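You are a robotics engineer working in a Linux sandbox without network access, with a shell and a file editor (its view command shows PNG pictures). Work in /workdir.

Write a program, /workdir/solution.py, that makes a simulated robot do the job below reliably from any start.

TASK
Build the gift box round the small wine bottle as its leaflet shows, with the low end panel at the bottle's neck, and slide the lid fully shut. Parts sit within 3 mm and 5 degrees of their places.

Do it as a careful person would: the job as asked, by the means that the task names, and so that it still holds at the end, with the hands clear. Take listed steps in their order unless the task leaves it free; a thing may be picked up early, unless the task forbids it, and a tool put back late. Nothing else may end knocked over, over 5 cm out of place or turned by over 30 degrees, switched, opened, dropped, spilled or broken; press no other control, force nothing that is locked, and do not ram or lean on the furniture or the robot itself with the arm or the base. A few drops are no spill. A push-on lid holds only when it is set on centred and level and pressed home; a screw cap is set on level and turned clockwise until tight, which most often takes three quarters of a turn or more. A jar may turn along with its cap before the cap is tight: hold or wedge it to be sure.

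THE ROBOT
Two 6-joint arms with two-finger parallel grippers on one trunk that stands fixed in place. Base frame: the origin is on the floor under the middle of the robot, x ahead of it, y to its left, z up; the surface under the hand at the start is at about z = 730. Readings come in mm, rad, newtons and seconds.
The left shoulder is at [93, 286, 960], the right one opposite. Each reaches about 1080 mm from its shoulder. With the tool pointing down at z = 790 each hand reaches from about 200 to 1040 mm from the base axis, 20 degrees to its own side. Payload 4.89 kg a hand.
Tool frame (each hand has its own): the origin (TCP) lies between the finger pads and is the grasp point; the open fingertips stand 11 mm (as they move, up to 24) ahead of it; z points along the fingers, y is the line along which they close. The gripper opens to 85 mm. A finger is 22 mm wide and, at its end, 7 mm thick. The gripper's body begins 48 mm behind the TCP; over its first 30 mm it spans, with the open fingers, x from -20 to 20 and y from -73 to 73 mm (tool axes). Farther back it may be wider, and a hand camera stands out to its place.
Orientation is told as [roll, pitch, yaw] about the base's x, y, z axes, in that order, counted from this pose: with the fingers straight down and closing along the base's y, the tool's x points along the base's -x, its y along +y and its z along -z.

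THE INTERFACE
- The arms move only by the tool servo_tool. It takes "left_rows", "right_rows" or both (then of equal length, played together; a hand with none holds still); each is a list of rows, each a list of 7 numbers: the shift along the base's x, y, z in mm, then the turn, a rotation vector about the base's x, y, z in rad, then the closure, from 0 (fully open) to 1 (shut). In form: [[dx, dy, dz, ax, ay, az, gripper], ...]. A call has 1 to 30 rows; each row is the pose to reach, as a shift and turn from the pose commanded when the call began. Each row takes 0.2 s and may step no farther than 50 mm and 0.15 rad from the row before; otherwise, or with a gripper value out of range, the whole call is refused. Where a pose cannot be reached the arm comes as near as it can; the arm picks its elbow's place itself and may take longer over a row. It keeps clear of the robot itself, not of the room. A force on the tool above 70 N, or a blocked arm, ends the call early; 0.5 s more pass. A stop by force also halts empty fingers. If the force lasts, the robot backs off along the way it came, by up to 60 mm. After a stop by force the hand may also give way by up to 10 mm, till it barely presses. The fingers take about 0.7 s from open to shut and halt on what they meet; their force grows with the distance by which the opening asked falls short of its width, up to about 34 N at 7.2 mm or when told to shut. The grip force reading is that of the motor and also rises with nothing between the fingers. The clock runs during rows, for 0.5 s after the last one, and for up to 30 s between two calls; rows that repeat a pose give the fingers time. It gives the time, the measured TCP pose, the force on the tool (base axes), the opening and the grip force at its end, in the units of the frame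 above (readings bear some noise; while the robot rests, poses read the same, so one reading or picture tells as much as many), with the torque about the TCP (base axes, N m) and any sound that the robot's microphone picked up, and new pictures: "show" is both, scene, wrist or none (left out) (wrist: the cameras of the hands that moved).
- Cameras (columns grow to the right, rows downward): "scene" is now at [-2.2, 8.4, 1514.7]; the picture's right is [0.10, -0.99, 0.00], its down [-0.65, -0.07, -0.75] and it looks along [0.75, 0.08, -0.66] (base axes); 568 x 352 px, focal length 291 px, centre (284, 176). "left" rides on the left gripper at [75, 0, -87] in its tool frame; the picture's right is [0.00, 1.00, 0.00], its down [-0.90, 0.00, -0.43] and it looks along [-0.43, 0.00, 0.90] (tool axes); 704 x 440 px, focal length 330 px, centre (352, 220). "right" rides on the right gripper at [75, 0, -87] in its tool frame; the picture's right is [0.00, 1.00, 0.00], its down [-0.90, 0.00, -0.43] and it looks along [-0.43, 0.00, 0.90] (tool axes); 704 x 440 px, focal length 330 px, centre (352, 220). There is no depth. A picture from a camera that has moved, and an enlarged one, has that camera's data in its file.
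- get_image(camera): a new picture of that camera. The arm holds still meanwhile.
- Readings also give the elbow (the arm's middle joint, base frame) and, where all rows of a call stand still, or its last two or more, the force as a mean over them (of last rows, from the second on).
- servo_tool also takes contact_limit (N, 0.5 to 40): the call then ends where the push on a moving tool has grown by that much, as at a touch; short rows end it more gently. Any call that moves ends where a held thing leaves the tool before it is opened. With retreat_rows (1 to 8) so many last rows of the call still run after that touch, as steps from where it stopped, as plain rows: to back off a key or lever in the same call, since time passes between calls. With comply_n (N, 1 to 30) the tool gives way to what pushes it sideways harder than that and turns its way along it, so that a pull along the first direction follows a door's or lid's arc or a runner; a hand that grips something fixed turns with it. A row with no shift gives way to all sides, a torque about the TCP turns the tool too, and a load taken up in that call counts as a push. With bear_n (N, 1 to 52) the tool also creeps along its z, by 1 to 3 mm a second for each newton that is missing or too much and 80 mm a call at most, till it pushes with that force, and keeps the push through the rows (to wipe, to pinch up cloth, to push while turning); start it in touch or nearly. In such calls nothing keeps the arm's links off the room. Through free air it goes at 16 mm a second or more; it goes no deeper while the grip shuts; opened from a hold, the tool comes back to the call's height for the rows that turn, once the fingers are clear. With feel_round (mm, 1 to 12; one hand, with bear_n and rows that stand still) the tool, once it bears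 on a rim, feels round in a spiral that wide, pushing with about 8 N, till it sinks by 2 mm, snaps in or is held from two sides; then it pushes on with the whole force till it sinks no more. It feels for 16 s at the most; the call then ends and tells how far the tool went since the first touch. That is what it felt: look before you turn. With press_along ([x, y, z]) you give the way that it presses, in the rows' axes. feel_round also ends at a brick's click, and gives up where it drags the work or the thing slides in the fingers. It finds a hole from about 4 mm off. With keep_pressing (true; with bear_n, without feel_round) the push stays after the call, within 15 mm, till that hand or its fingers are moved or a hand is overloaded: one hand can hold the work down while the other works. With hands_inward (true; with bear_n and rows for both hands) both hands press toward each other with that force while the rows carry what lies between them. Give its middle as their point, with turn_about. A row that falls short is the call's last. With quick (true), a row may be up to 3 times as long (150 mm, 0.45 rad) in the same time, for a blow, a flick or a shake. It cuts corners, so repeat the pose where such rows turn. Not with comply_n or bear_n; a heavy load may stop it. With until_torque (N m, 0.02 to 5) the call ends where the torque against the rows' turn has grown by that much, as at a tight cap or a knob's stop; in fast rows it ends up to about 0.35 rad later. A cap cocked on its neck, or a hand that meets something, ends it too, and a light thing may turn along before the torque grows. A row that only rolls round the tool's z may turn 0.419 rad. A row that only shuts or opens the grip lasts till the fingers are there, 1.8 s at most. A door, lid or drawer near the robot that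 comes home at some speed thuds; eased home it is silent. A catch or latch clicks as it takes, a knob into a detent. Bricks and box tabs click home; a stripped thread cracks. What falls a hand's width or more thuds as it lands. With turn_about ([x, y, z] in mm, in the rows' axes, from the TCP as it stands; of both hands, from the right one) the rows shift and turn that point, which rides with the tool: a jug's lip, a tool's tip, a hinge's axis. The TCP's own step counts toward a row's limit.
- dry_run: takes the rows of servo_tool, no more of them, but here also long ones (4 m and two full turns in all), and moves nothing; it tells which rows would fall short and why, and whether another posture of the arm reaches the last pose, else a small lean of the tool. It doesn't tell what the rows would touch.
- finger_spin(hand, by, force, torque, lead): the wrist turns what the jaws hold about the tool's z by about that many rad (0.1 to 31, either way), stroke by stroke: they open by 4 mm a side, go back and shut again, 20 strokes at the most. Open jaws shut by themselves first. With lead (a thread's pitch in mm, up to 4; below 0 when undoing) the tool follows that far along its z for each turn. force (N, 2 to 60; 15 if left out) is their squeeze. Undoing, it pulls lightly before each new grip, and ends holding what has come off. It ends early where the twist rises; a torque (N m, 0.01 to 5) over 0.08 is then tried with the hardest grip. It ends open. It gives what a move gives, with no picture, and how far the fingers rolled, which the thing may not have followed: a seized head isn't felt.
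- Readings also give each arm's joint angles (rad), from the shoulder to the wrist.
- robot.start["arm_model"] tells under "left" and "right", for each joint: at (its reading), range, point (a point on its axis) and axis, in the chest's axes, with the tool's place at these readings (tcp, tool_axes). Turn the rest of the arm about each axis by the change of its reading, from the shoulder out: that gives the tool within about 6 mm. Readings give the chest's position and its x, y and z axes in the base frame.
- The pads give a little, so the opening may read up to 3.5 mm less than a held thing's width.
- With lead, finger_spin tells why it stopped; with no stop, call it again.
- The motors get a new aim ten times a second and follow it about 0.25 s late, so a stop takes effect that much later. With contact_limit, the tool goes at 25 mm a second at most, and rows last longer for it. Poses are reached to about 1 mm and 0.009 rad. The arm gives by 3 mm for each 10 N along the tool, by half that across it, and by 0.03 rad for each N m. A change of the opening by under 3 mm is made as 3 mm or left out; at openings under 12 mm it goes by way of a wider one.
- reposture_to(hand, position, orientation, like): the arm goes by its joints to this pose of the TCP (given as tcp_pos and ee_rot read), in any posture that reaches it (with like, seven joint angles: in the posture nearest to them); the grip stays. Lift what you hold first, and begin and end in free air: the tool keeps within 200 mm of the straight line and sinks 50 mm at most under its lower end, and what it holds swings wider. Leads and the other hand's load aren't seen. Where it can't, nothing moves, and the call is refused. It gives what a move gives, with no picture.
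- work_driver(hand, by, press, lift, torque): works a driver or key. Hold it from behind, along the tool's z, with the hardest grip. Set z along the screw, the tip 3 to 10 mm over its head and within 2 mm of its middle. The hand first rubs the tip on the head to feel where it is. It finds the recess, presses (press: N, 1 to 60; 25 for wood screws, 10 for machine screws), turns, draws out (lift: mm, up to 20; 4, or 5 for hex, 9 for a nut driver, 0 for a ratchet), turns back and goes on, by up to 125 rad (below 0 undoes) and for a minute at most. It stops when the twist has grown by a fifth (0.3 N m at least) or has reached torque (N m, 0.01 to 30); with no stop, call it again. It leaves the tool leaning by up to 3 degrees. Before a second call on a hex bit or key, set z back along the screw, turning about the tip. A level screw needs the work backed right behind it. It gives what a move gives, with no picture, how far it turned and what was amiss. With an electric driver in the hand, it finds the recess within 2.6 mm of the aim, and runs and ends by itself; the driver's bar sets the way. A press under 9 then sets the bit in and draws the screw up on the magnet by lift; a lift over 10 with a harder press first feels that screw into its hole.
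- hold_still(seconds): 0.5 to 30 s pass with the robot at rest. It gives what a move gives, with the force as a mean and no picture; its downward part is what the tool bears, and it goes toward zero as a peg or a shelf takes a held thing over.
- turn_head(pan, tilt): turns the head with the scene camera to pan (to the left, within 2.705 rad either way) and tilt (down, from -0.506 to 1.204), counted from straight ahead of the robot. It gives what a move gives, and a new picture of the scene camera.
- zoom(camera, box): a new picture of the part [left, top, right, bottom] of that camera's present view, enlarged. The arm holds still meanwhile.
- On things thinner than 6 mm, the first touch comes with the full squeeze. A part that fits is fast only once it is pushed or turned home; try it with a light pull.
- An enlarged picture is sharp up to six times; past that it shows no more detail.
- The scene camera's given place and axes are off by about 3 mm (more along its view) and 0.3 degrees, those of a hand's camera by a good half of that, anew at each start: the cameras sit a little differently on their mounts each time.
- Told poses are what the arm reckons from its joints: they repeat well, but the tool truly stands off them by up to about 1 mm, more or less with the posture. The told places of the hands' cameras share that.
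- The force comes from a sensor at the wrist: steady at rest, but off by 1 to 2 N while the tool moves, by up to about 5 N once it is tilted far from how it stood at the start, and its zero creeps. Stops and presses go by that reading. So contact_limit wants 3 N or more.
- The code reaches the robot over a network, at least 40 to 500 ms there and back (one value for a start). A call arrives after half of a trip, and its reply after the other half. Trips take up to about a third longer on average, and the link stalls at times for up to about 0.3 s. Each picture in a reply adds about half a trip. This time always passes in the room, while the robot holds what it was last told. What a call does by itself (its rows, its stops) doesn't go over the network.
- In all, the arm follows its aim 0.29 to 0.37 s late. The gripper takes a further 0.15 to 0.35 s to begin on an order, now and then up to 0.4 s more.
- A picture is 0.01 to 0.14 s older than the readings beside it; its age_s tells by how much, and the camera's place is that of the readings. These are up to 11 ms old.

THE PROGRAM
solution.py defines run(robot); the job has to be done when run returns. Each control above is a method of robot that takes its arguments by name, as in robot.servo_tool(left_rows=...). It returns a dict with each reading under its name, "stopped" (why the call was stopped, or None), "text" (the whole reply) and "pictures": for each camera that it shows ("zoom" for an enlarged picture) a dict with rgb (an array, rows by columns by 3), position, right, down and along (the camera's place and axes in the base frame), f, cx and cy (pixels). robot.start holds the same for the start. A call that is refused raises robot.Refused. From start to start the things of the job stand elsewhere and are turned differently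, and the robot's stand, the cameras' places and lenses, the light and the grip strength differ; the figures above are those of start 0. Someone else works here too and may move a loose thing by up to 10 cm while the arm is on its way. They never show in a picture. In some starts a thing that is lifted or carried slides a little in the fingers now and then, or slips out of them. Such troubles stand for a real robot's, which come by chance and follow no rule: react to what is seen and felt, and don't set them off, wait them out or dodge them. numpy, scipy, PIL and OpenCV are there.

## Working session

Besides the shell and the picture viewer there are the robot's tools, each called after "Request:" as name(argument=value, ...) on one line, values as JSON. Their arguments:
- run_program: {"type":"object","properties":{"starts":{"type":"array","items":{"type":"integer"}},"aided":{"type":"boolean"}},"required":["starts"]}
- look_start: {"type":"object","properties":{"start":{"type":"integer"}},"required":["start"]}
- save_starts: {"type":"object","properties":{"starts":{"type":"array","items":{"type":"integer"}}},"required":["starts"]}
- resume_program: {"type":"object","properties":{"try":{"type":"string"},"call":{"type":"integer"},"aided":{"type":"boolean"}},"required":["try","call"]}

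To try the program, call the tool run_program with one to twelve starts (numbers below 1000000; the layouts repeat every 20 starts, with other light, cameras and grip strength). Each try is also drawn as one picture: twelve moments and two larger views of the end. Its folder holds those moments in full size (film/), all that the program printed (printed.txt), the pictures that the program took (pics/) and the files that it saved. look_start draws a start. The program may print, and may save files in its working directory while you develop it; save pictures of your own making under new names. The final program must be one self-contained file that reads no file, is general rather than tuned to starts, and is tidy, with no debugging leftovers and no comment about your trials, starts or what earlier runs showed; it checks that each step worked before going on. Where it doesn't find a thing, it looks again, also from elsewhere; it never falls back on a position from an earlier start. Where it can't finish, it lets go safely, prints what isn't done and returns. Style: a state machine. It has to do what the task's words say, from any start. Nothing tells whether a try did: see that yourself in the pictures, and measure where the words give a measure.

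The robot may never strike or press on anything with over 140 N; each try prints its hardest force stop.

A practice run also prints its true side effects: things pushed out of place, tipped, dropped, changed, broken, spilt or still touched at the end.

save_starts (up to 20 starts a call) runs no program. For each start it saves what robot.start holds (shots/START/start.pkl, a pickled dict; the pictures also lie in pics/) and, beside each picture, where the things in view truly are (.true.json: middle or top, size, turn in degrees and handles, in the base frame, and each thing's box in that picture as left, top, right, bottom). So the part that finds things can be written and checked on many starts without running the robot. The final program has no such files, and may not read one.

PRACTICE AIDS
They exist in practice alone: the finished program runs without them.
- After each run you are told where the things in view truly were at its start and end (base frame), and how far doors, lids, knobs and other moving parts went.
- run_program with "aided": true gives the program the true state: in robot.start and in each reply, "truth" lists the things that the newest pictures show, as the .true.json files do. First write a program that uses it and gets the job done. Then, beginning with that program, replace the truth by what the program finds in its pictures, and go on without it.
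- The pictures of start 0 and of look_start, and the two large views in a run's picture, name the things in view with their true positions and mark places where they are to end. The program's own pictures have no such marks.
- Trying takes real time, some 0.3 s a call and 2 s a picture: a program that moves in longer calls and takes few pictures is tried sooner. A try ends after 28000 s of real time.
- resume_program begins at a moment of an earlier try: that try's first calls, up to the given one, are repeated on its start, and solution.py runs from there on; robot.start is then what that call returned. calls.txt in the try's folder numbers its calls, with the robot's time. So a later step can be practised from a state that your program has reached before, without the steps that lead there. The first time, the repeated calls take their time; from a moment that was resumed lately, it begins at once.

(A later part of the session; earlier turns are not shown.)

```bash
cd /workdir/dev && cat src/e_bench.py src/f_planner.py
```

```text
# ---------------------------------------------------------------------------- what stands on the table

def find_kit(view):
    """The kit's rough pose, from the teal of its board as seen from above; None if it isn't seen."""
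    cell, half = 5.0, 100
    xs, ys = np.arange(-200, 1800, cell), np.arange(-1200, 1200, cell)
    ground = np.stack([*np.meshgrid(xs, ys), np.full((len(ys), len(xs)), TABLE_HEIGHT + BOARD_TOP - TABLE_TOP)], -1)
    teal = view.read(likeness(view.image, 'teal'), ground).astype(np.float32)
    offsets = np.stack(np.meshgrid(*[np.arange(-half, half + 1) * cell] * 2), -1)

    def covered(group, margin=0):
        return (np.abs(offsets[:, :, None] - group[:, 3, :2]) < group[:, 4, :2] + margin).all(-1).any(-1)

    laid_out = np.concatenate([FLOOR.solids, RACKS.solids])
    bare = covered(BOARD.solids) & ~covered(laid_out)
    pattern = (2.0 * bare - covered(BOARD.solids, 50)).astype(np.float32)
    best = (0.45 * bare.sum(), None)
    for yaw in np.arange(-180, 180, 2.0):
        turned = cv2.warpAffine(pattern, cv2.getRotationMatrix2D((half, half), -yaw, 1), pattern.shape)
        _, score, _, (i, j) = cv2.minMaxLoc(cv2.matchTemplate(teal, turned, cv2.TM_CCORR))
        if score > best[0]:
            best = (score, level(xs[i + half], ys[j + half], TABLE_HEIGHT - TABLE_TOP, yaw))
    return best[1]


def laid(shape, up):
    """The pose of a shape that rests on z = 0 with one of its own axes pointing up."""
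    axis = np.cross(up, Z) if abs(up[2]) < 1 else X
    pose = frame(turn=angle_between(up, Z) * axis)
    return shifted(pose, -placed(pose, shape.corners)[:, 2].min() * Z)


class Bench:
    """The believed poses of the kit's fixtures and parts, and the ways to measure them."""

    def __init__(self, kit):
        self.board, self.racks, self.floor = Body(BOARD, kit), Body(RACKS, kit), Body(FLOOR, kit)
        self.parts = [Part(kind, kit @ home) for kind, home in RACKED]
        self.missing = [(BOTTLE, placed(kit, (50, -450, 0))), (FOOT_CRADLE, placed(kit, (0, 300, 0)))]

    @property
    def bodies(self):
        return [self.board, self.racks, self.floor, *self.parts]

    @property
    def box(self):
        return [self.floor] + [part for part in self.parts if part.step is not None]

    def obstacles(self, *without):
        group = [body.solids for body in self.bodies if body not in without]
        group += [boxes((near[0] - 120, near[0] + 120, near[1] - 120, near[1] + 120, 0, TABLE_HEIGHT + 210))
                  for kind, near in self.missing if kind is BOTTLE]
        return np.concatenate(group + [placed_boxes(self.board.pose, TABLE_AND_LEAFLETS)])

    def seat(self, step, short=0.0):
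        """The pose of a step's part in the box, or `short` mm before it gets there."""
        return shifted(self.floor.pose @ STEPS[step][1], short * self.way_out(step))

    def way_out(self, step):
        return self.floor.pose[:3, :3] @ STEPS[step][0].way_out

    def shortfall(self, part, step):
        """How far a part still is from its seat, along its way in."""
        return (part.middle - placed(self.seat(step), part.shape.middle)) @ self.way_out(step)

    def is_engaged(self, part, step):
        """Whether a part sits in the box on the way to its seat."""
        short = self.shortfall(part, step)
        return short < part.kind.entries[0] - 2 and is_near(part.pose, self.seat(step, short), 4, 5)

    def place_box(self, x, y, yaw):
        self.floor.pose = level(x, y, self.board.pose[2, 3], yaw)
        for part in self.box[1:]:
            part.pose = self.seat(part.step)

    def lose(self, part):
        """Notes that a part is no longer where it was believed to be."""
        self.parts.remove(part)
        self.missing.append((part.kind, part.middle))

    def ground(self, points):
        """The height of the table, board, rack or floor under each point."""
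        heights = np.full(len(points), self.board.pose[2, 3] + TABLE_TOP)
        for box in np.concatenate([self.board.solids, self.racks.solids, self.floor.solids]):
            over = (np.abs((points - box[3]) @ box[:2].T) < box[4, :2]).all(1)
            heights[over] = np.maximum(heights[over], box[3, 2] + box[4, 2])
        return heights

    def support(self, views, *bodies):
        return support(views, bodies, self.bodies)

    def measure_kit(self, views, reach, camera_spread=None):
        """Fits the whole kit as it was laid out, and with it the cameras' common error."""
        kit = Freedom(self.bodies, (20, 20, 1.5, 0, 0, 3), self.board.pose)
        features = [self.board, self.racks, self.floor, *(p for p in self.parts if p.kind is LID)]
        span, turn = (-reach, reach, reach / 8), (-reach / 8, reach / 8, reach / 32)
        search(views[:1], features, self.bodies, kit, grid(span, span, 0, 0, 0, turn), reach / 12)
        fit(views[:1], features, self.bodies, [kit], (4, 3))
        if camera_spread:
            camera = Freedom(views, camera_spread)
            fit(views, [self.floor], self.bodies, [kit, camera], (14, 10, 7, 5, 3))
            fit(views, features, self.bodies, [kit, camera], (3, 2, 2))
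            return camera.motion
        return None

    def measure_head(self, views):
        """The error of the head's camera, once the kit's pose is known."""
        camera = Freedom(views, (3, 3, 5, 0.3, 0.3, 0.3))
        span = (-0.9, 0.9, 0.06)
        search(views, self.bodies, self.bodies, camera, grid(0, 0, 0, span, span, 0), 1.5)
        fit(views, self.bodies, self.bodies, [camera], (5, 4, 3, 2, 2))
        return camera.motion

    def measure_loose(self, views, part, reach=10.0):
        """Fits a part that lies or stands near where it is believed to be; gives its support."""
        spread = (8, 8, 0.3, 0.7, 0.7, 8)
        freedom = Freedom([part], spread, level(*part.middle))
        for share in (1, 0.3):
            span, turn = (-reach * share, reach * share, reach * share / 8), (-9 * share, 9 * share, 1.5 * share)
            search(views, [part], self.bodies, freedom, grid(span, span, 0, 0, 0, turn), reach * share / 10)
        fit(views, [part], self.bodies, [freedom], (4, 3, 2, 2))
        return self.support(views, part)

    def measure_box(self, views):
        """Fits the floor, which lies loose on the board, with all that is built on it."""
        self.place_box(*self.floor.pose[:2, 3], heading(self.floor.pose[:3, 0]))
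        features = [body for body in self.box if body.shape is not BOTTLE.shape]
        box = Freedom(self.box, (4, 4, 0.5, 0.1, 0.1, 2), self.floor.pose)
        for reach, step in ((24, 2), (4, 0.5)):
            span, turn = (-reach, reach, step), (-reach / 4, reach / 4, step / 2)
            search(views, features, self.bodies, box, grid(span, span, 0, 0, 0, turn), step / 2)
        head = Freedom(views[1:], (0.7, 0.7, 0.7, 0.01, 0.01, 0.05))
        fit(views, features, self.bodies, [box, head], (4, 3, 2))
        return self.support(views, *features)

    def measure_held(self, views, arm):
        """Fits a held part, which can slide and turn between the pads; gives its support."""
        part, expected, pads = arm.load, arm.load.pose, arm.pose @ frame(10 * Z)
        slip = Freedom([part], (8, 0.7, 8, 0.7, 8, 0.7), pads)
        for reach in (14, 5, 2):
            span = (-reach, reach, reach / 8)
            search(views, [part], self.bodies, slip, grid(span, 0, span, 0, span, 0), reach / 10)
        fit(views, [part], self.bodies, [slip], (4, 3, 2, 2))
        if is_near(expected, part.pose, 2.2, 1.5):
            part.pose = expected
            fit(views, [part], self.bodies, [Freedom([part], (0.35, 0.5, 0.35, 0.4, 0.3, 0.4), pads)], (4, 3, 2, 2))
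        arm.carry(part)
        return self.support(views, part)

    def measure_offered(self, views, part):
        """Fits a part that the other hand holds out."""
        freedom = Freedom([part], (2, 2, 2, 1, 1, 1), level(*part.middle))
        span = (-4, 4, 0.5)
        search(views, [part], self.bodies, freedom, grid(span, span, span, 0, 0, 0))
        fit(views, [part], self.bodies, [freedom], (4, 3, 2, 2))
        return self.support(views, part)

    def measure_seated(self, views, part):
        """Fits a part that has been let go at its seat; gives its support."""
        along, up = part.kind.play
        pivot = level(*part.middle, heading(self.floor.pose[:3, 0]))
        freedom = Freedom([part], (0.4, along, up, up / 2, up / 2, 1), pivot)
        search(views, [part], self.bodies, freedom, grid(0, (-3 * along, 3 * along, 0.6), (-up, 3 * up, 0.6), 0, 0, 0))
        fit(views, [part], self.bodies, [freedom], (4, 3, 2, 2))
        return self.support(views, part)

    def guesses(self, view, kind, count):
        """The resting poses of a kind of part that best suit one picture's colours and edges."""
        colour = likeness(view.image, kind.material)
        pixels = np.argwhere(colour > 0.5)[:, ::-1]
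        scale = view.focal / np.linalg.norm(view.on_plane(view.centre, self.board.pose[2, 3]) - view.eye)
        pixels = pixels[np.unique(pixels // max(1.0, 3 * scale), axis=0, return_index=True)[1]]
        maps = np.stack(view.edge_maps(max(1.0, 1.5 * scale)))
        found = []
        for up in kind.ups:
            rest = laid(kind.shape, up)
            anchor = placed(rest, kind.spots[0])
            places = self.places(view, pixels, anchor[2])
            for yaw in np.arange(0, 360, 5) if len(places) else ():
                pose = frame(turn=yaw * Z) @ shifted(rest, -anchor)
                spots = view.read(colour, places[:, None] + placed(pose, kind.spots)).mean(1)
                for group in clusters(np.nonzero(spots > 0.55)[0], places):
                    merit = spots[group] / 2 + outline_merit(view, maps, kind.shape, pose, places[group])
                    found.append((merit.max(), shifted(pose, places[group[merit.argmax()]])))
        found.sort(key=lambda item: -item[0])
        chosen = []
        for _, pose in found:
            if len(chosen) < count and not any(is_near(pose, other, 12, 15) for other in chosen):
                chosen.append(pose)
        return chosen

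    def places(self, view, pixels, height):
        """Where pixels would be if they showed something this high above its ground, in the open."""
        places = []
        for ground in self.board.pose[2, 3] + np.array([TABLE_TOP, BOARD_TOP, -1, 0, 11]):
            points = view.on_plane(pixels, ground + height)
            local = placed(inverse(self.board.pose), points)
            on_table = (np.abs(local[:, 0] + 25) < 215) & (np.abs(local[:, 1]) < 720)
            places.append(points[on_table & (np.abs(self.ground(points) - ground) < 0.9)])
        places = np.concatenate(places)
        known = grown(np.concatenate([part.solids for part in self.parts]), 2.0)
        return places[view.shows(places, known)]

    def locate(self, views, kind):
        """Searches pictures for a loose part; gives it with its support, or (None, 0)."""
        best = (None, 0.0)
        for view in views:
            for pose in self.guesses(view, kind, 6):
                part = Part(kind, pose)
                confirmed = self.measure_loose([view], part, 4.0)
                if confirmed > best[1]:
                    best = (part, confirmed)
        return best


def clusters(indices, places):
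    """Splits indices into groups whose places lie in the same square of 100 mm."""
    squares = places[indices, :2] // 100 @ (1, 1000)
    return [indices[squares == square] for square in np.unique(squares)]


def outline_merit(view, maps, shape, pose, places):
    """How clearly a shape's edges show, for a pose shifted to each of some neighbouring places."""
    middle = places.mean(0)
    marks = shape.marks_for(placed(inverse(pose), view.eye - middle))
    marks = marks[::len(marks) // 60 + 1]
    points = placed(pose, marks[:, 0])
    along = view.project(middle + points + marks[:, 1] @ pose[:3, :3].T) - view.project(middle + points)
    directions = np.rint(np.arctan2(along[:, 0], -along[:, 1]) * 8 / np.pi).astype(int) % 8
    pixels = np.clip(np.rint(view.project(places[:, None] + points)).astype(int), 0, view.size - 1)
    return maps[directions, pixels[..., 1], pixels[..., 0]].mean(1)


# ---------------------------------------------------------------------------- planning grasps and ways

STAND_OFF = 65.0
HOVER_GAP = 22.0
WAY_GAP = 12.0
EASY_GAP = 4.0
TOUCH_GAP = 0.8


@dataclass(eq=False)
class Grasp:
    """A tool pose in the part's frame, the width between the pads, and how poor a hold it is."""
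    pose: np.ndarray
    width: float
    cost: float


@dataclass
class Plan:
    """How an arm takes a part, which counts as turned about its z by `twin`."""
    cost: float
    part: Part
    arm: Arm
    grasp: Grasp
    twin: float
    opening: float
    direct: bool = True


@functools.lru_cache(None)
def grasps_of(kind):
    """All the ways to hold a part at its sites with enough of the pads on it."""
    grasps = []
    for rank, (axis, span) in enumerate(kind.sites):
        box = boxes(span)[0]
        middle, half, closing = box[3], box[4], np.eye(3)[axis]
        width = 2 * half[axis]
        steps = [np.arange(0.5 - h, h) if k != axis else [0.0] for k, h in enumerate(half)]
        face = np.array(list(itertools.product(*steps)))
        for angle, bite in itertools.product(np.arange(0, 360, 7.5), (12, 9, 6, 3, 2)):
            ahead = placed(frame(turn=angle * closing), np.roll(closing, 1))
            across = np.cross(closing, ahead)
            area = np.sum((np.abs(face @ across) < 11) & (face @ ahead < bite))
            tcp = middle + (bite - fingertip(width)) * ahead
            cost = 0.7 * rank + 7 * (1 - area / min(len(face), 500)) + abs(bite - 9) / 20
            for sign in (1, -1) if area >= 90 else ():
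                grasps.append(Grasp(from_axes(sign * across, sign * closing, ahead, tcp), width, cost))
    return [grasp for grasp in grasps if clearance(
        placed_boxes(grasp.pose, palm_solids(round(grasp.width))), kind.shape.solids) > 1]


def lean_cost(pose):
    lean = np.degrees(np.arccos(np.clip(-pose[2, 2], -1, 1)))
    return lean / 20 + (lean / 45) ** 2 if lean < 70 else np.inf


def hand_solids(opening):
    return np.concatenate([finger_solids(round(opening)), grown(palm_solids(round(opening)), 2.0)])


class Planner:
    """Chooses grasps, viewpoints and ways that the arms can reach without touching anything."""

    def __init__(self, bench, arms):
        self.bench, self.arms = bench, arms

    def gap(self, arm, pose, opening, obstacles, load=None):
        """The room left round an arm at a tool pose; minus infinity where it can't get."""
        posture = arm.posture(pose)
        if posture is None:
            return -np.inf
        hand = hand_solids(opening) if load is None else np.concatenate([hand_solids(opening), load])
        return clearance(np.concatenate([placed_boxes(pose, hand), grown(posture.links, 10.0)]), obstacles)

    def rate(self, arm, grasp, poses, obstacles):
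        """The cost of working at these tool poses, and how wide the fingers can open at the first."""
        postures = [arm.posture(pose) for pose in poses]
        if None in postures or (shut := min(self.gap(arm, p, grasp.width, obstacles) for p in poses)) < TOUCH_GAP:
            return np.inf, None
        spare, spin = min(p.spare_reach for p in postures), max(abs(p.spin) for p in postures)
        cost = max(0, 45 - spare) / 12 + max(0, spin - 100) / 40 + max(0, -arm.side * poses[0][1, 3]) / 150
        options = [(np.inf, None)]
        for wider, penalty in ((20, 0), (10, 0.7)):
            opening = min(FULL_OPENING, grasp.width + wider)
            gap = min(shut, *(self.gap(arm, pose, opening, obstacles) for pose in poses[:2]))
            if gap >= TOUCH_GAP:
                options.append((cost + penalty + 0.7 * max(0, EASY_GAP - gap), opening))
        return min(options)

    def rate_pick(self, arm, grasp, pose, obstacles):
        tool = pose @ grasp.pose
        return self.rate(arm, grasp, [tool, backed(tool, STAND_OFF), shifted(tool, 30 * Z)], obstacles)

    def rate_place(self, arm, grasp, step, obstacles):
        entry = STEPS[step][0].entries[0]
        tools = [self.bench.seat(step, short) @ grasp.pose for short in (0, entry / 2, entry + HOVER_GAP)]
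        return self.rate(arm, grasp, [tools[0], backed(tools[0], 25), *tools[1:]], obstacles)

    def can_place(self, arm, step):
        """Whether an arm can seat its load as it now lies in the fingers."""
        held = Grasp(inverse(arm.hold), arm.opening, 0.0)
        return self.rate_place(arm, held, step, grown(self.bench.obstacles(arm.load), -1.0))[0] < np.inf

    def picks(self, part, seat=None):
        """The ways to take a part as (least cost, twin, grasp), the most promising first."""
        options = []
        for twin in part.kind.twins:
            pose = part.pose @ level(0, 0, 0, twin)
            for grasp in grasps_of(part.kind):
                cost = grasp.cost + lean_cost(pose @ grasp.pose)
                options.append((cost if seat is None else cost + lean_cost(seat @ grasp.pose), twin, grasp))
        return sorted((option for option in options if option[0] < np.inf), key=lambda option: option[0])

    def plan(self, part, step):
        """The best way for one hand to bring a part to its seat; None if there is none."""
        obstacles, best = self.bench.obstacles(part), None
        for least, twin, grasp in self.picks(part, self.bench.seat(step)):
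            if best and least > best.cost - 0.3:
                break
            for arm in self.arms:
                cost, opening = self.rate_pick(arm, grasp, part.pose @ level(0, 0, 0, twin), obstacles)
                if cost < np.inf:
                    cost += least + self.rate_place(arm, grasp, step, obstacles)[0]
                if cost < (best.cost if best else np.inf):
                    best = Plan(cost, part, arm, grasp, twin, opening)
        return best

    def plan_fetch(self, part, step):
        """A way to take a part so that the other hand can take it over; None if there is none."""
        obstacles, tried = self.bench.obstacles(part), []
        for least, twin, grasp in self.picks(part):
            for arm in self.arms:
                if any(arm is other and is_near(grasp.pose, pose, 10, 20) for other, pose in tried):
                    continue
                cost, opening = self.rate_pick(arm, grasp, part.pose @ level(0, 0, 0, twin), obstacles)
                if cost < 4:
                    tried.append((arm, grasp.pose))
                    if self.plan_meeting(part, step, arm, grasp.pose, grasp.width):
                        return Plan(least + cost, part, arm, grasp, twin, opening, direct=False)
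        return None

    def plan_meeting(self, part, step, giver, held, width):
        """Where a hand, at pose `held` in the part's frame, offers the part, and how the other takes it."""
        taker = next(arm for arm in self.arms if arm is not giver)
        obstacles, seat = self.bench.obstacles(part), self.bench.seat(step)
        giving = placed_boxes(held, np.concatenate([hand_solids(width), hand_solids(min(FULL_OPENING, width + 14))]))
        options = [(grasp.cost + lean_cost(seat @ grasp.pose), grasp) for grasp in grasps_of(part.kind)]
        for cost, grasp in sorted(options, key=lambda option: option[0]):
            wide = min(FULL_OPENING, grasp.width + 20)
            if cost == np.inf or angle_between(held[:3, 2], grasp.pose[:3, 2]) < 55 or min(
                    clearance(placed_boxes(grasp.pose, hand_solids(w)), giving) for w in (wide, grasp.width)) < 2.5:
                continue
            if self.rate_place(taker, grasp, step, obstacles)[0] == np.inf:
                continue
            for pose in self.meeting_poses(part, giver, held, grasp.pose):
                tools = [(giver, pose @ held), (taker, pose @ grasp.pose)]
                gaps = [self.gap(arm, backed(tool, back), FULL_OPENING, obstacles)
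                        for arm, tool in tools for back in (0, STAND_OFF)]
                if min(gaps) > 20 and clearance(placed_boxes(pose, part.shape.solids), obstacles) > 25 and \
                        clearance(*(arm.posture(tool).links for arm, tool in tools)) > 50:
                    return pose @ held, Plan(cost, part, taker, grasp, 0, wide)
        return None

    def meeting_poses(self, part, giver, held, taken):
        """Poses of a part over the board's front in which each hand comes from its own side."""
        down, across = unit(held[:3, 2] + taken[:3, 2]), unit(held[:3, 2] - taken[:3, 2])
        own = from_axes(across, down, np.cross(across, down), part.shape.middle)
        for height, tip, yaw in itertools.product((110, 160), (0, 25), (0, 30, -30)):
            place = (min(self.bench.board.pose[0, 3] - 130, 640), 0, self.bench.board.pose[2, 3] + height)
            upright = from_axes(-giver.side * Y, -Z, giver.side * X, (0, 0, 0))
            yield level(*place, yaw) @ frame(turn=-tip * Y) @ upright @ inverse(own)

    def free_place(self, arm):
        """A tool pose that has the load, turned as it is, just above bare board or table."""
        obstacles, load = self.surroundings(arm)
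        part = arm.load
        foot = np.append(part.middle[:2], part.corners[:, 2].min())
        spots = placed(self.bench.board.pose, list(itertools.product(range(-160, 121, 35), range(-520, 521, 40), (0,))))
        spots[:, 2] = self.bench.ground(spots)
        for spot in sorted(spots, key=lambda spot: np.linalg.norm(spot - foot)):
            pose = shifted(arm.pose, spot + 16 * Z - foot)
            room = clearance(placed_boxes(pose, load), np.concatenate([b.solids for b in self.bench.bodies[1:] if b is not part]))
            if room > 30 and self.gap(arm, pose, arm.opening, obstacles, load) > WAY_GAP and self.way(arm, pose):
                return pose
        return None

    def surroundings(self, arm):
        """What an arm has to keep clear of as things stand, and its load in the tool's frame."""
        others = [grown(other.solids, 0.0 if other.load or arm.load else 25.0) for other in self.arms if other is not arm]
        load = placed_boxes(arm.hold, arm.load.shape.solids) if arm.load else None
        return np.concatenate([self.bench.obstacles(arm.load), *others]), load

    def way(self, arm, goal):
        """Rows to a tool pose: straight, or else up, across and down. None if no way is free."""
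        obstacles, load = self.surroundings(arm)

        def gap(pose):
            return self.gap(arm, pose, arm.opening, obstacles, load)

        def is_free(poses, margin):
            return all(gap(pose) >= margin for pose in poses[::-1])

        def pulled(pose, by):
            return shifted(pose, by * unit((arm.base - pose[:3, 3]) * (1, 1, 0)))

        @functools.lru_cache(None)
        def vias(end, height):
            pose = (arm.pose, goal)[end]
            places = [pulled(shifted(pose, (height - pose[2, 3]) * Z), by) for by in (0, 40, 90, 160)]
            return [via for via in places if gap(via) >= WAY_GAP and is_free(between(pose, via, 15.0), margins[end])]

        margins = [min(WAY_GAP, gap(pose) - 1) for pose in (arm.pose, goal)]
        if margins[1] < -1:
            return None
        straight = between(arm.pose, goal, 20.0)
        if is_free(straight, WAY_GAP if len(straight) > 2 else min(margins)):
            return between(arm.pose, goal)
        top = max(arm.pose[2, 3], goal[2, 3])
        for bow, turns, rise in itertools.product((0, 130), (0, 1, -1), (0, 30, 60, 100, 150, 220, -40)):
            for first, last in itertools.product(vias(0, top + rise)[:2], vias(1, top + rise)[:2]):
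                across = between(first, last, 25.0, turns)
                across = [pulled(pose, bow * np.sin(np.pi * (k + 1) / len(across))) for k, pose in enumerate(across)]
                if is_free(across, WAY_GAP):
                    across = [row for a, b in zip([first] + across, across) for row in between(a, b, 40.0)]
                    return between(arm.pose, first) + across + between(last, goal)
        return None

    def viewpoints(self, arm, target, distance, yaws=(0, 45, -45, 90, -90), leans=(0, 15, 30, 45)):
        """Tool poses from which a hand sees a point, the steepest first.

        Yaw counts from the arm's own direction, and the hand leans back towards its shoulder.
        """
        outward = unit((target - arm.base) * (1, 1, 0))
        in_tool = placed(HAND_CAMERA, distance * unit((0, -0.15, 1)))
        obstacles, _ = self.surroundings(arm)
        scenery = self.bench.obstacles()
        for lean, yaw in itertools.product(leans, yaws):
            turn = frame(turn=lean * np.cross(outward, Z)) @ level(0, 0, 0, heading(outward) + yaw) @ TOOL_DOWN
            pose = shifted(turn, target - placed(turn, in_tool))
            eye = placed(pose, HAND_CAMERA[:3, 3])
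            in_sight = not hidden(eye, target[None] + 0.1 * (eye - target), scenery)[0]
            if in_sight and self.gap(arm, pose, FULL_OPENING, obstacles) > 20:
                yield pose
```

```bash
cd /workdir/dev && cat src/g_job.py logged.py ed.py brief.py st.py replay.py build.sh
```

```text
# ---------------------------------------------------------------------------- the job

SEEN = 0.5
MOST_SETBACKS = 12
LID_NOSE_LAID = 207.0
NUDGES = ((0, 0), (0, 0), (1.5, 0), (-1.5, 0), (0, 1.2), (0, -1.2))


class Job:
    """A state machine: each state is a method that does its work and returns the next state."""

    def __init__(self, robot):
        self.arms = [Arm(robot, 'left'), Arm(robot, 'right')]
        self.cameras = Cameras(robot, self.arms)
        self.bench = self.planner = self.plan = None
        self.calibrated = False
        self.step = 0
        self.short = 0.0
        self.fumbles = 0
        self.free_wrench = None
        self.setbacks = [0] * (len(STEPS) + 1)

    def run(self):
        state = self.survey
        while state:
            try:
                state = state()
            except Setback as setback:
                print('Setback:', setback)
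                self.setbacks[self.step] += 1
                state = self.recover if self.setbacks[self.step] <= MOST_SETBACKS else self.give_up

    # ------------------------------------------------------------------------ shared moves

    def other(self, arm):
        return self.arms[arm is self.arms[0]]

    def parking(self, arm):
        return level(*(arm.base + (470, arm.side * 230, 110)), arm.side * 25) @ TOOL_DOWN

    def move(self, arm, rows, **options):
        """Runs rows and tells why they stopped, if they did; a lost load is a setback."""
        stopped = arm.follow(rows, **options)
        if arm.load and (stopped or arm.opening < 3):
            arm.set_opening(0)
            if arm.opening < 3:
                part = arm.load
                arm.carry(None)
                self.bench.lose(part)
                raise Setback('the %s has slipped out of the fingers' % part.kind.name)
        return stopped

    def travel(self, arm, goal):
        rows = self.planner.way(arm, goal)
        if rows is None:
            raise Setback('no way is free for the %s arm' % arm.name)
        stopped = self.move(arm, rows)
        if stopped:
            raise Setback(stopped)

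    def park(self, arm):
        if not is_near(arm.pose, self.parking(arm), 5, 5):
            self.travel(arm, self.parking(arm))

    def let_go(self, arm, wider=10):
        """Opens a hand a little and draws it back along its fingers, as far as there is room."""
        arm.carry(None)
        arm.set_opening(arm.opening + wider)
        obstacles = self.bench.obstacles()
        backs = [back for back in (STAND_OFF, 45) if self.planner.gap(arm, backed(arm.pose, back), arm.opening, obstacles) > 0]
        arm.line(backed(arm.pose, max(backs, default=25)), 12.0)

    def set_down(self, arm):
        """Lowers a load onto a free place and lets it go; it has to be looked for afterwards."""
        part, place = arm.load, self.planner.free_place(arm)
        if place is not None:
            self.travel(arm, place)
        drop = part.corners[:, 2].min() - TABLE_HEIGHT + 10
        self.move(arm, between(arm.pose, shifted(arm.pose, -drop * Z), 3.0), contact_limit=5)
        self.let_go(arm, 20)
        self.bench.lose(part)

    def look(self, arm, target, distance, **choices):
        """A hand's picture of a point, from the first viewpoint that it can get to."""
        for pose in self.planner.viewpoints(arm, target, distance, **choices):
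            if self.planner.way(arm, pose):
                self.travel(arm, pose)
                return [self.cameras.hand(arm)]
        return []

    def look_at_box(self, arm):
        """Pictures of the box and the part at work, from its hand and from the head."""
        points = np.concatenate([self.bench.floor.corners, self.plan.part.corners])
        views = [self.cameras.hand(arm), self.cameras.scene(points)]
        if self.bench.measure_box(views) < SEEN:
            raise Setback('the box is not where it was')
        return views

    def look_over_table(self):
        corners_of = [[(-200, y - 230, TABLE_TOP), (150, y + 230, 170)] for y in (0, -450, 400)]
        return [self.cameras.scene(placed(self.bench.board.pose, points)) for points in corners_of]

    def find_missing(self, views, least):
        for kind, near in list(self.bench.missing):
            part, confirmed = self.bench.locate(views, kind)
            if confirmed > least:
                self.bench.parts.append(part)
                self.bench.missing = [item for item in self.bench.missing if item[1] is not near]

    # ------------------------------------------------------------------------ states

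    def survey(self):
        """Moves the hands aside and finds the kit with the head's camera."""
        for arm in self.arms:
            above = shifted(arm.pose, (self.parking(arm)[2, 3] - arm.pose[2, 3]) * Z)
            arm.follow(between(arm.pose, above) + between(above, self.parking(arm), 45.0))
        for pan, tilt in ((0.0, 0.75), (0.5, 0.75), (-0.5, 0.75), (0.0, 1.1)):
            self.cameras.turn_head(pan, tilt)
            kit = find_kit(self.cameras.overview)
            if kit is not None:
                self.bench = Bench(kit)
                self.planner = Planner(self.bench, self.arms)
                return self.calibrate
        raise Setback('the kit is not to be seen')

    def calibrate(self):
        """Finds each camera's error on its mount, from pictures of the kit."""
        bench, cameras = self.bench, self.cameras
        overview = self.look_over_table()
        cameras.balance('scene', overview, bench.floor)
        bench.measure_kit(overview, 24.0)
        places = []
        for arm in self.arms:
            middle = bench.board.pose[:3, 3]
            views = self.look(arm, middle, 270)
            views += self.look(arm, middle, 270, yaws=(75, 60)) + self.look(arm, middle, 270, yaws=(-75, -60))
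            views += self.look(arm, middle + arm.side * 150 * Y, 340, leans=(15, 30, 45))
            self.park(arm)
            cameras.balance(arm.name, views, bench.floor)
            cameras.mounts[arm.name] = cameras.mounts[arm.name] @ bench.measure_kit(views, 12.0, (3, 3, 4, 0.4, 0.4, 0.4))
            if bench.support(views, bench.floor) < 0.7:
                raise Setback('the floor is not clear in the pictures')
            places.append(bench.board.pose[:3, 3])
        cameras.shifts['left'] = places[1] - places[0]
        cameras.mounts['scene'] = bench.measure_head(overview)
        self.calibrated = True
        self.find_missing(overview, 0.6)
        return self.choose

    def choose(self):
        """Takes up the first step of the leaflet that isn't done, and plans it."""
        built = {part.step for part in self.bench.parts}
        self.step = min(set(range(len(STEPS) + 1)) - built)
        if self.bench.missing:
            return self.search
        if self.step == len(STEPS):
            return self.finish
        kind = STEPS[self.step][0]
        parts = [part for part in self.bench.parts if part.kind is kind and part.step is None]
        parts = [part for part in parts if self.bench.is_engaged(part, self.step)] or parts
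        for make_plan in (self.planner.plan, self.planner.plan_fetch):
            plans = [plan for plan in (make_plan(part, self.step) for part in parts) if plan]
            if plans:
                self.plan = min(plans, key=lambda plan: plan.cost)
                self.park(self.other(self.plan.arm))
                return self.approach
        raise Setback('no grasp suits the %s' % kind.name)

    def search(self):
        """Looks for a missing part, first with the head, then with the hands from above."""
        kind, near = self.bench.missing[0]
        count = len(self.bench.missing)
        for arm in self.arms:
            self.park(arm)
        self.find_missing([self.cameras.scene(near * (1, 1, 0) + [(-150, -150, 730), (150, 150, 900)])], 0.6)
        spots = placed(self.bench.board.pose, list(itertools.product((-110, 100), range(-500, 501, 200), (0,))))
        for spot in sorted(spots, key=lambda spot: np.linalg.norm(spot - near)):
            if len(self.bench.missing) < count:
                return self.choose
            arm = min(self.arms, key=lambda arm: np.linalg.norm(arm.base - spot))
            self.park(self.other(arm))
            self.find_missing(self.look(arm, spot, 330), 0.6)
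        raise Setback('the %s is not to be found' % kind.name)

    def approach(self):
        """Brings the open hand before the part and looks where exactly it is now."""
        plan, arm, part = self.plan, self.plan.arm, self.plan.part
        part.pose = expected = part.pose @ level(0, 0, 0, plan.twin)
        arm.asked = plan.opening
        self.travel(arm, backed(part.pose @ plan.grasp.pose, STAND_OFF))
        views = [self.cameras.hand(arm), self.cameras.scene(part.corners)]
        if self.other(arm).load:
            self.bench.measure_offered(views, part)
        elif self.bench.measure_loose(views, part) < SEEN:
            part.pose = expected
            self.bench.lose(part)
            raise Setback('the %s is not where it was' % part.kind.name)
        elif not is_near(expected, part.pose, 8, 8):
            raise Setback('the %s has been moved' % part.kind.name)
        return self.grip

    def grip(self):
        """Feels its way to the part, shuts the fingers and checks their opening."""
        plan, arm, part = self.plan, self.plan.arm, self.plan.part
        tool = part.pose @ plan.grasp.pose
        far, near = backed(tool, 45), backed(tool, 6)
        arm.follow(between(arm.pose, far, 10.0) + between(far, near, 5.0) + between(near, tool, 2.0), contact_limit=8)
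        if is_near(arm.pose, tool, 3, 3):
            arm.set_opening(0)
        if arm.asked or abs(arm.opening + 0.7 - plan.grasp.width) > 3:
            self.let_go(arm, plan.opening - arm.opening)
            raise Setback('the fingers have missed the %s' % part.kind.name)
        arm.carry(part)
        self.fumbles, self.free_wrench = 0, arm.wrench
        if self.other(arm).load:
            return self.take_over
        if self.bench.is_engaged(part, self.step):
            self.short = self.bench.shortfall(part, self.step)
            return self.insert
        return self.lift

    def lift(self):
        """Draws the part straight up, till it is clear of its neighbours."""
        arm = self.plan.arm
        obstacles, load = self.planner.surroundings(arm)
        above = shifted(arm.pose, 30 * Z)
        for _ in range(8):
            if self.planner.gap(arm, above, arm.opening, obstacles, load) < WAY_GAP and arm.posture(shifted(above, 10 * Z)):
                above = shifted(above, 10 * Z)
        if self.move(arm, between(arm.pose, above, 5.0), contact_limit=15):
            self.let_go(arm)
            raise Setback('the %s does not come free' % self.plan.part.kind.name)
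        return self.carry if self.plan.direct else self.offer

    def offer(self):
        """Holds the part out to the other hand, which can take it as the box needs."""
        arm, part = self.plan.arm, self.plan.part
        for _ in range(3):
            meeting = self.planner.plan_meeting(part, self.step, arm, inverse(arm.hold), round(arm.opening))
            if meeting is None:
                raise Setback('the hands cannot pass the %s' % part.kind.name)
            self.travel(arm, meeting[0])
            believed = part.pose
            self.bench.measure_held([self.cameras.hand(arm), self.cameras.scene(part.corners)], arm)
            if is_near(believed, part.pose, 2.5, 5):
                self.plan = meeting[1]
                return self.approach
        raise Setback('the %s keeps sliding' % part.kind.name)

    def take_over(self):
        giver = self.other(self.plan.arm)
        self.let_go(giver, 14)
        self.park(giver)
        return self.carry

    def carry(self):
        """Brings the part to a short way before where it enters the box."""
        arm = self.plan.arm
        self.short = self.plan.part.kind.entries[0] + HOVER_GAP
        self.travel(arm, self.bench.seat(self.step, self.short) @ inverse(arm.hold))
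        return self.align

    def align(self):
        """Measures the box and the part in the fingers, and lines the one up with the other.

        After pushes that have stuck, the aim is nudged to one side after the other.
        """
        arm, part = self.plan.arm, self.plan.part
        for _ in range(3):
            if self.bench.measure_held(self.look_at_box(arm), arm) < SEEN - 0.1:
                raise Setback('the %s is not clear in the pictures' % part.kind.name)
            across = unit(np.cross(self.bench.way_out(self.step), arm.pose[:3, 0]))
            nudge = np.dot(NUDGES[self.fumbles], [np.cross(across, self.bench.way_out(self.step)), across])
            goal = shifted(self.bench.seat(self.step, self.short), nudge) @ inverse(arm.hold)
            lined_up = is_near(arm.pose, goal, 4, 2.5)
            if self.short > part.kind.entries[0]:
                self.free_wrench = arm.wrench
            goal = arm.eased(goal, self.free_wrench)
            stopped = self.move(arm, between(arm.pose, goal, 5.0), contact_limit=6)
            if lined_up and not stopped:
                return self.lay_nose if self.short > LID_NOSE_LAID else self.insert
        raise Setback('the %s does not line up with the box' % part.kind.name)

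    def lay_nose(self):
        """Brings the lid in high and lays its nose on the low end panel, level with the rails."""
        arm = self.plan.arm
        raised = shifted(arm.pose, 4.5 * Z)
        over = shifted(raised, (LID_NOSE_LAID - self.short) * self.bench.way_out(self.step))
        if self.move(arm, between(arm.pose, raised) + between(raised, over, 2.0), contact_limit=4):
            raise Setback('the lid does not pass between the posts')
        self.move(arm, between(over, shifted(over, -6.5 * Z), 2.0), contact_limit=4)
        self.short = LID_NOSE_LAID
        return self.insert

    def insert(self):
        """Moves the part in, slowly wherever it meets the box anew, and stops at any resistance.

        A chamfer that has stopped a part has also guided it, so the push is tried again as long
        as it gains. Not so with the lid, which would shove the box; it pauses to be lined up anew.
        """
        arm, part = self.plan.arm, self.plan.part
        ends, limit, pushes = ((180, 100, 25, -0.8), 4.5, 1) if part.kind is LID else ((-0.4,), 7, 4)
        end = max((end for end in ends if end < self.short - 8), default=ends[-1])
        self.short = max(self.short, 0)
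        for _ in range(pushes):
            shorts = [self.short]
            while shorts[-1] > end:
                slow = any(-4 < shorts[-1] - entry < 8 for entry in (*part.kind.entries, 0))
                shorts.append(max(end, shorts[-1] - (2 if slow else 5)))
            rows = [shifted(arm.pose, (short - self.short) * self.bench.way_out(self.step)) for short in shorts[1:]]
            stopped = self.move(arm, rows, contact_limit=limit)
            self.short = self.bench.shortfall(part, self.step)
            if not stopped or self.short < 1.2 or self.short > shorts[0] - 0.6:
                break
        if self.short < 3:
            return self.release
        if stopped:
            raise Setback('the %s sticks %.0f mm before its seat' % (part.kind.name, self.short))
        return self.align

    def release(self):
        self.let_go(self.plan.arm, 20 if self.plan.part.kind is BOTTLE else 10)
        return self.inspect

    def inspect(self):
        """Checks that the part sits at its seat."""
        part = self.plan.part
        views = self.look_at_box(self.plan.arm)
        part.pose = seat = self.bench.seat(self.step)
        if self.bench.measure_seated(views, part) < SEEN - 0.1:
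            self.bench.lose(part)
            raise Setback('the %s has not stayed in the box' % part.kind.name)
        if np.linalg.norm(part.middle - placed(seat, part.shape.middle)) > 2.4 or apart(part.pose, seat)[1] > 4:
            raise Setback('the %s does not sit right' % part.kind.name)
        part.step, part.pose = self.step, seat
        return self.choose

    def recover(self):
        """Goes on from a setback. A held part is tried again a few times, then set down."""
        if not self.calibrated:
            return self.survey
        holders = [arm for arm in self.arms if arm.load]
        if not holders:
            return self.choose
        arm, part = holders[0], holders[0].load
        self.plan.arm = arm
        self.fumbles += 1
        short, hover = self.bench.shortfall(part, self.step), part.kind.entries[0] + HOVER_GAP
        at_box = short < hover + 5 and is_near(part.pose, self.bench.seat(self.step, short), 10, 10)
        again = self.fumbles < len(NUDGES) and self.planner.can_place(arm, self.step)
        if at_box:
            self.short = min(hover, short + HOVER_GAP) if again else hover
            back = shifted(arm.pose, (self.short - short) * self.bench.way_out(self.step))
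            self.move(arm, between(arm.pose, back, 5.0), contact_limit=12)
        self.park(self.other(arm))
        if again:
            return self.align if at_box else self.carry
        if self.fumbles < len(NUDGES):
            return self.offer
        self.set_down(arm)
        return self.choose

    def give_up(self):
        """Sets down what is held, clears the hands away and tells what is left to do."""
        for arm in self.arms if self.calibrated else ():
            with contextlib.suppress(Setback):
                if arm.load:
                    self.set_down(arm)
                self.park(arm)
        built = {part.step for part in self.bench.parts} if self.calibrated else ()
        print('Not built in:', ', '.join(kind.name for step, (kind, _) in enumerate(STEPS) if step not in built))

    def finish(self):
        for arm in self.arms:
            self.park(arm)
        print('The gift box is built and its lid is shut.')


def run(robot):
    Job(robot).run()
"""dev only: logs states and measurements, saves overlays and checkpoints"""
import sys,pickle,time,os,copy; sys.path.insert(0,'/workdir/dev')
import core
from dbg import *
np.set_printoptions(precision=1,suppress=True,linewidth=200)
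LOG=[];N=[0]
def log(*a):
    with open('log.txt','a') as f: print(*a,file=f)
class Tap:
    def __init__(s,r): s.r=r;s.start=r.start;s.Refused=r.Refused;s.n=0;s.t=0;s.truth=None
    def __getattr__(s,k):
        f=getattr(s.r,k)
        def g(**kw):
            out=f(**kw);s.n+=1;s.t=out.get('t',s.t)
            if out.get('truth'): s.truth=out['truth']
            if out.get('stopped') or 'heard' in out['text'] or 'out of reach' in out['text']:
                log('   !',s.n,str(out.get('stopped'))[:120],[l[:80] for l in out['text'].split('\n') if 'heard' in l or 'reach' in l])
            if 'contact_limit' in kw:
                a='left' if 'left_rows' in kw else 'right';log('     f',np.array(out[a+'_tcp_pos']),np.array(out[a+'_ft_force']),np.array(out[a+'_wrist_torque'])*100)
            return out
        return g
def keep(tag,views,bodies,bench):
    N[0]+=1
    ims=[]
    for v in views:
        c=around(v,bodies[:1],25);sc=min(3,max(1,420/max(c[2]-c[0],c[3]-c[1],1)))
        ims.append(overlay(v,bodies,bench.bodies,sc,c,1.5))
    try: sheet(ims,f'm{N[0]:03d}_{tag}.jpg',sum(i.shape[1]+4 for i in ims))
    except Exception as e: log('sheet',e)
def dump(tag,views,args,bench):
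    vs=[]
    for v in views:
        w=copy.copy(v);w.image=cv2.imencode('.png',np.clip(v.image+.5,0,255).astype(np.uint8))[1];vs.append(w)
    B=[(b.kind.name if hasattr(b,'kind') else None,b.pose,getattr(b,'step',None)) for b in bench.bodies]
    pickle.dump((vs,B,args),open(f'm{N[0]+1:03d}_{tag}.pkl','wb'))
def wrap(name,pick):
    f=getattr(Bench,name)
    def g(self,views,*a,**k):
        if getattr(self,'quiet',0): return f(self,views,*a,**k)
        body=pick(self,*a);before=body.pose;mid=body.middle
        dump(name[8:],views,(self.bodies.index(body) if body in self.bodies else None,a[0].pose if name=='measure_held' else None),self) if name!='measure_box' else None
        t=time.time();r=f(self,views,*a,**k)
        sup=[round(float(self.support([v],body)),2) for v in views]
        if name!='measure_box': keep(name[8:],views,[body]+[b for b in self.box if b is not body],self)
        log('  ',N[0],name[8:],'d',body.middle-mid,turn_between(before,body.pose),'sup',sup,round(r,2) if np.isscalar(r) else vec(r)*[1,1,1,10,10,10] if r is not None else '','at',body.middle,f'{time.time()-t:.1f}s')
        if name=='measure_seated': log('   built',[(p.step,round(float(self.support(views,p)),1),sum(map(len,traces_of(views,[p],self.bodies)))) for p in self.box[1:]])
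        return r
    setattr(Bench,name,g)
for n,p in (('measure_kit',lambda s,*a:s.floor),('measure_head',lambda s,*a:s.floor),('measure_box',lambda s:s.floor),('measure_loose',lambda s,p,*a:p),('measure_seated',lambda s,p:p),('measure_offered',lambda s,p:p),('measure_held',lambda s,a:a.load)): wrap(n,p)
_loc=Bench.locate
def locate(self,views,kind,*a):
    dump('locate',views,kind.name,self)
    self.quiet=1;t=time.time();r=_loc(self,views,kind,*a);self.quiet=0
    if r[0]: keep('locate',views,[r[0]],self)
    else: N[0]+=1
    log('  ',N[0],'locate',kind.name,r[0] and (r[0].middle,r[0].pose[:3,2],heading(r[0].pose[:3,0]).round()),round(r[1],2),f'{time.time()-t:.1f}s');return r
Bench.locate=locate
STATES='survey calibrate choose search approach grip lift offer take_over carry align insert release inspect recover finish review give_up lay_nose'.split()
KINDS={k.name:k for k,_ in STEPS}
def save(job,n):
    b,c=job.bench,job.cameras;o=copy.copy(c.overview);o.image=None
    pickle.dump(dict(board=b.board.pose,floor=b.floor.pose,parts=[(p.kind.name,p.pose,p.step) for p in b.parts],missing=[(k.name,x) for k,x in b.missing],
        mounts=c.mounts,shifts=c.shifts,gains=c.gains,overview=o,arms=[(a.bias,a.asked) for a in job.arms]),open(f'cp{n}.pkl','wb'))
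def restore(robot,path):
    d=pickle.load(open(path,'rb'))
    run=os.path.dirname(path);st=pickle.load(open(run+'/start.pkl','rb'));now=robot.start
    tap=Tap(robot);tap.start={**st,**{k:v for k,v in now.items() if k!='pictures'}};job=Job(tap)
    b=job.bench=Bench(d['board']);b.floor.pose=d['floor'];b.parts=[];job.planner=Planner(b,job.arms)
    for n,p,s in d['parts']: q=Part(KINDS[n],p);q.step=s;b.parts.append(q)
    b.missing=[(KINDS[n],x) for n,x in d['missing']];c=job.cameras
    c.mounts,c.shifts,c.gains,c.overview=d['mounts'],d['shifts'],d['gains'],d['overview']
    for a,(bias,asked) in zip(job.arms,d['arms']): a.bias=bias;a.asked=asked;a.read(tap.start)
    job.survey=job.choose;job.calibrated=True;tap.n=int(path.split('/cp')[1][:-4])
    pickle.dump(st,open('start.pkl','wb'))
    return tap,job
def run(robot,stop=None,cp=None):
    if cp: tap,job=restore(robot,cp)
    else:
        tap=Tap(robot);job=Job(tap);pickle.dump(dict(robot.start),open('start.pkl','wb'))
    t0=time.time()
    def w(n):
        f=getattr(job,n)
        def g():
            if stop and stop(job,n): return None
            log(f'{n} step {job.step} call {tap.n} t {tap.t:.0f} real {time.time()-t0:.0f}')
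            if n=='choose': save(job,tap.n)
            try: r=f()
            except Setback as e: log('  SETBACK',e);raise
            if n=='choose' and r and r.__name__=='approach':
                p=job.plan;log('   plan',p.part.kind.name,p.arm.name,'cost',round(p.cost,1),p.grasp.pose[:3,3],p.grasp.pose[:3,2],'w',p.grasp.width,p.opening,p.direct)
            if n=='insert': log('   short',round(job.short,1))
            if n=='grip': log('   opening',job.plan.arm.opening)
            if n=='inspect': pass
            return r
        g.__name__=n;setattr(job,n,g)
    for n in STATES:
        if hasattr(job,n): w(n)
    job.run();print('setbacks',job.setbacks,'real',round(time.time()-t0))
def sub(f,a,b,n=1):
    f='/workdir/dev/src/'+[x for x in __import__('os').listdir('/workdir/dev/src') if x.startswith(f+'_')][0] if len(f)==1 else f
    s=open(f).read(); assert s.count(a)>=1,(f,a); open(f,'w').write(s.replace(a,b) if n==0 else s.replace(a,b,n))
import sys,re,glob,numpy as np
for a in sys.argv[1:]:
  for d in sorted(glob.glob('/workdir/runs/'+a+'*')):
    print('==',d.split('/')[-1]);st=''
    for l in open(d+'/log.txt'):
        l=l.rstrip()
        if not l.startswith(' '): st=' '.join(l.split()[:5:2]);continue
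        m=re.match(r'\s+(\d+) (\w+) d \[(.*?)\] \[(.*?)\] sup (\[.*?\]) (\S*)',l)
        if m:
            k=m.group(2);dd=np.array(m.group(3).split(),float);r=np.array(m.group(4).split(),float)
            if k in('kit','head'):
                if min(eval(m.group(5))[:1])<.85: print(' ',st,l[:120])
                continue
            if np.linalg.norm(dd)>(1.7 if k=='seated' else 2.5) or np.linalg.norm(r)>2 or float(m.group(6))<.7: print(' ',st,re.sub(r'\s+',' ',l)[:125])
        elif 'SETBACK' in l or l.startswith('   !'): print(' ',st,re.sub(r'\s+',' ',l)[:95])
        elif 'locate' in l:
            print(' ',st,re.sub(r'\s+',' ',l.replace('array','').replace('np.float64',''))[:120])
        elif 'plan' in l and (float(l.split('cost')[1].split()[0])>4 or 'False' in l): print(' ',st,re.sub(r'\s+',' ',l))
    print('  end',st)
import sys,cv2,glob
from dbg import sheet
run=glob.glob('/workdir/runs/'+sys.argv[1]+'*')[0]
ims=[cv2.imread(glob.glob(f'{run}/m{int(n):03d}_*.jpg')[0]) for n in sys.argv[2:]]
sheet(ims,'/tmp/a.png',1500)
from dbg import *
import pickle,glob
np.set_printoptions(precision=1,suppress=True,linewidth=200)
KINDS={k.name:k for k,_ in STEPS}
import os,functools,core
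@functools.lru_cache(2)
def thumbs(d):
    fs=sorted(glob.glob(d+'/pics/*.png'));return fs,[cv2.resize(cv2.imread(f,0),(32,20),interpolation=cv2.INTER_AREA).astype(float) for f in fs]
def reblur(path,w):
    old=cv2.imdecode(w.image,1).astype(np.float32)
    fs,T=thumbs(os.path.dirname(path));t=cv2.resize(cv2.cvtColor(old,cv2.COLOR_RGB2GRAY),(32,20),interpolation=cv2.INTER_AREA)
    e=[np.std(x/x.mean()-t/t.mean()) for x in T];raw=cv2.imread(fs[np.argmin(e)])[:,:,::-1].astype(np.float32)
    g=np.median(old/np.maximum(cv2.GaussianBlur(raw,(0,0),.8),1),(0,1))
    return View(dict(rgb=raw,f=1,cx=0,cy=0),None,g,None).image
def load(path):
    vs,B,args=pickle.load(open(path,'rb'))
    views=[]
    for w in vs:
        v=View.__new__(View);v.__dict__.update({k:x for k,x in w.__dict__.items() if k in('pose','size','focal','centre','robot_solids')});v.image=reblur(path,w);views.append(v)
    bench=Bench(B[0][1]);bench.floor.pose=B[2][1];bench.parts=[];bench.missing=[]
    for n,p,s in B[3:]:
        q=Part(KINDS[n],p);q.step=s;bench.parts.append(q)
    return views,bench,args
class FakeArm:
    def __init__(s,pose,part): s.pose=pose;s.load=part;s.hold=inverse(pose)@part.pose
    def carry(s,p): s.hold=inverse(s.pose)@p.pose
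def facepts(body,eye,m=2.0):
    P=[]
    for b in body.solids:
        for k in range(3):
            for s in (-1,1):
                n=s*b[k];c=b[3]+n*b[4,k]
                if unit(eye-c)@n<0.2: continue
                i,j=[a for a in range(3) if a!=k]
                if min(b[4,i],b[4,j])<m: continue
                for u in np.linspace(-1,1,5):
                    for v in np.linspace(-1,1,5):
                        P.append((c+u*(b[4,i]-m)*b[i]+v*(b[4,j]-m)*b[j],abs(n[2])>.7))
    return P
#!/bin/bash
cat /workdir/dev/src/[a-z]_*.py > /workdir/dev/core.py
```

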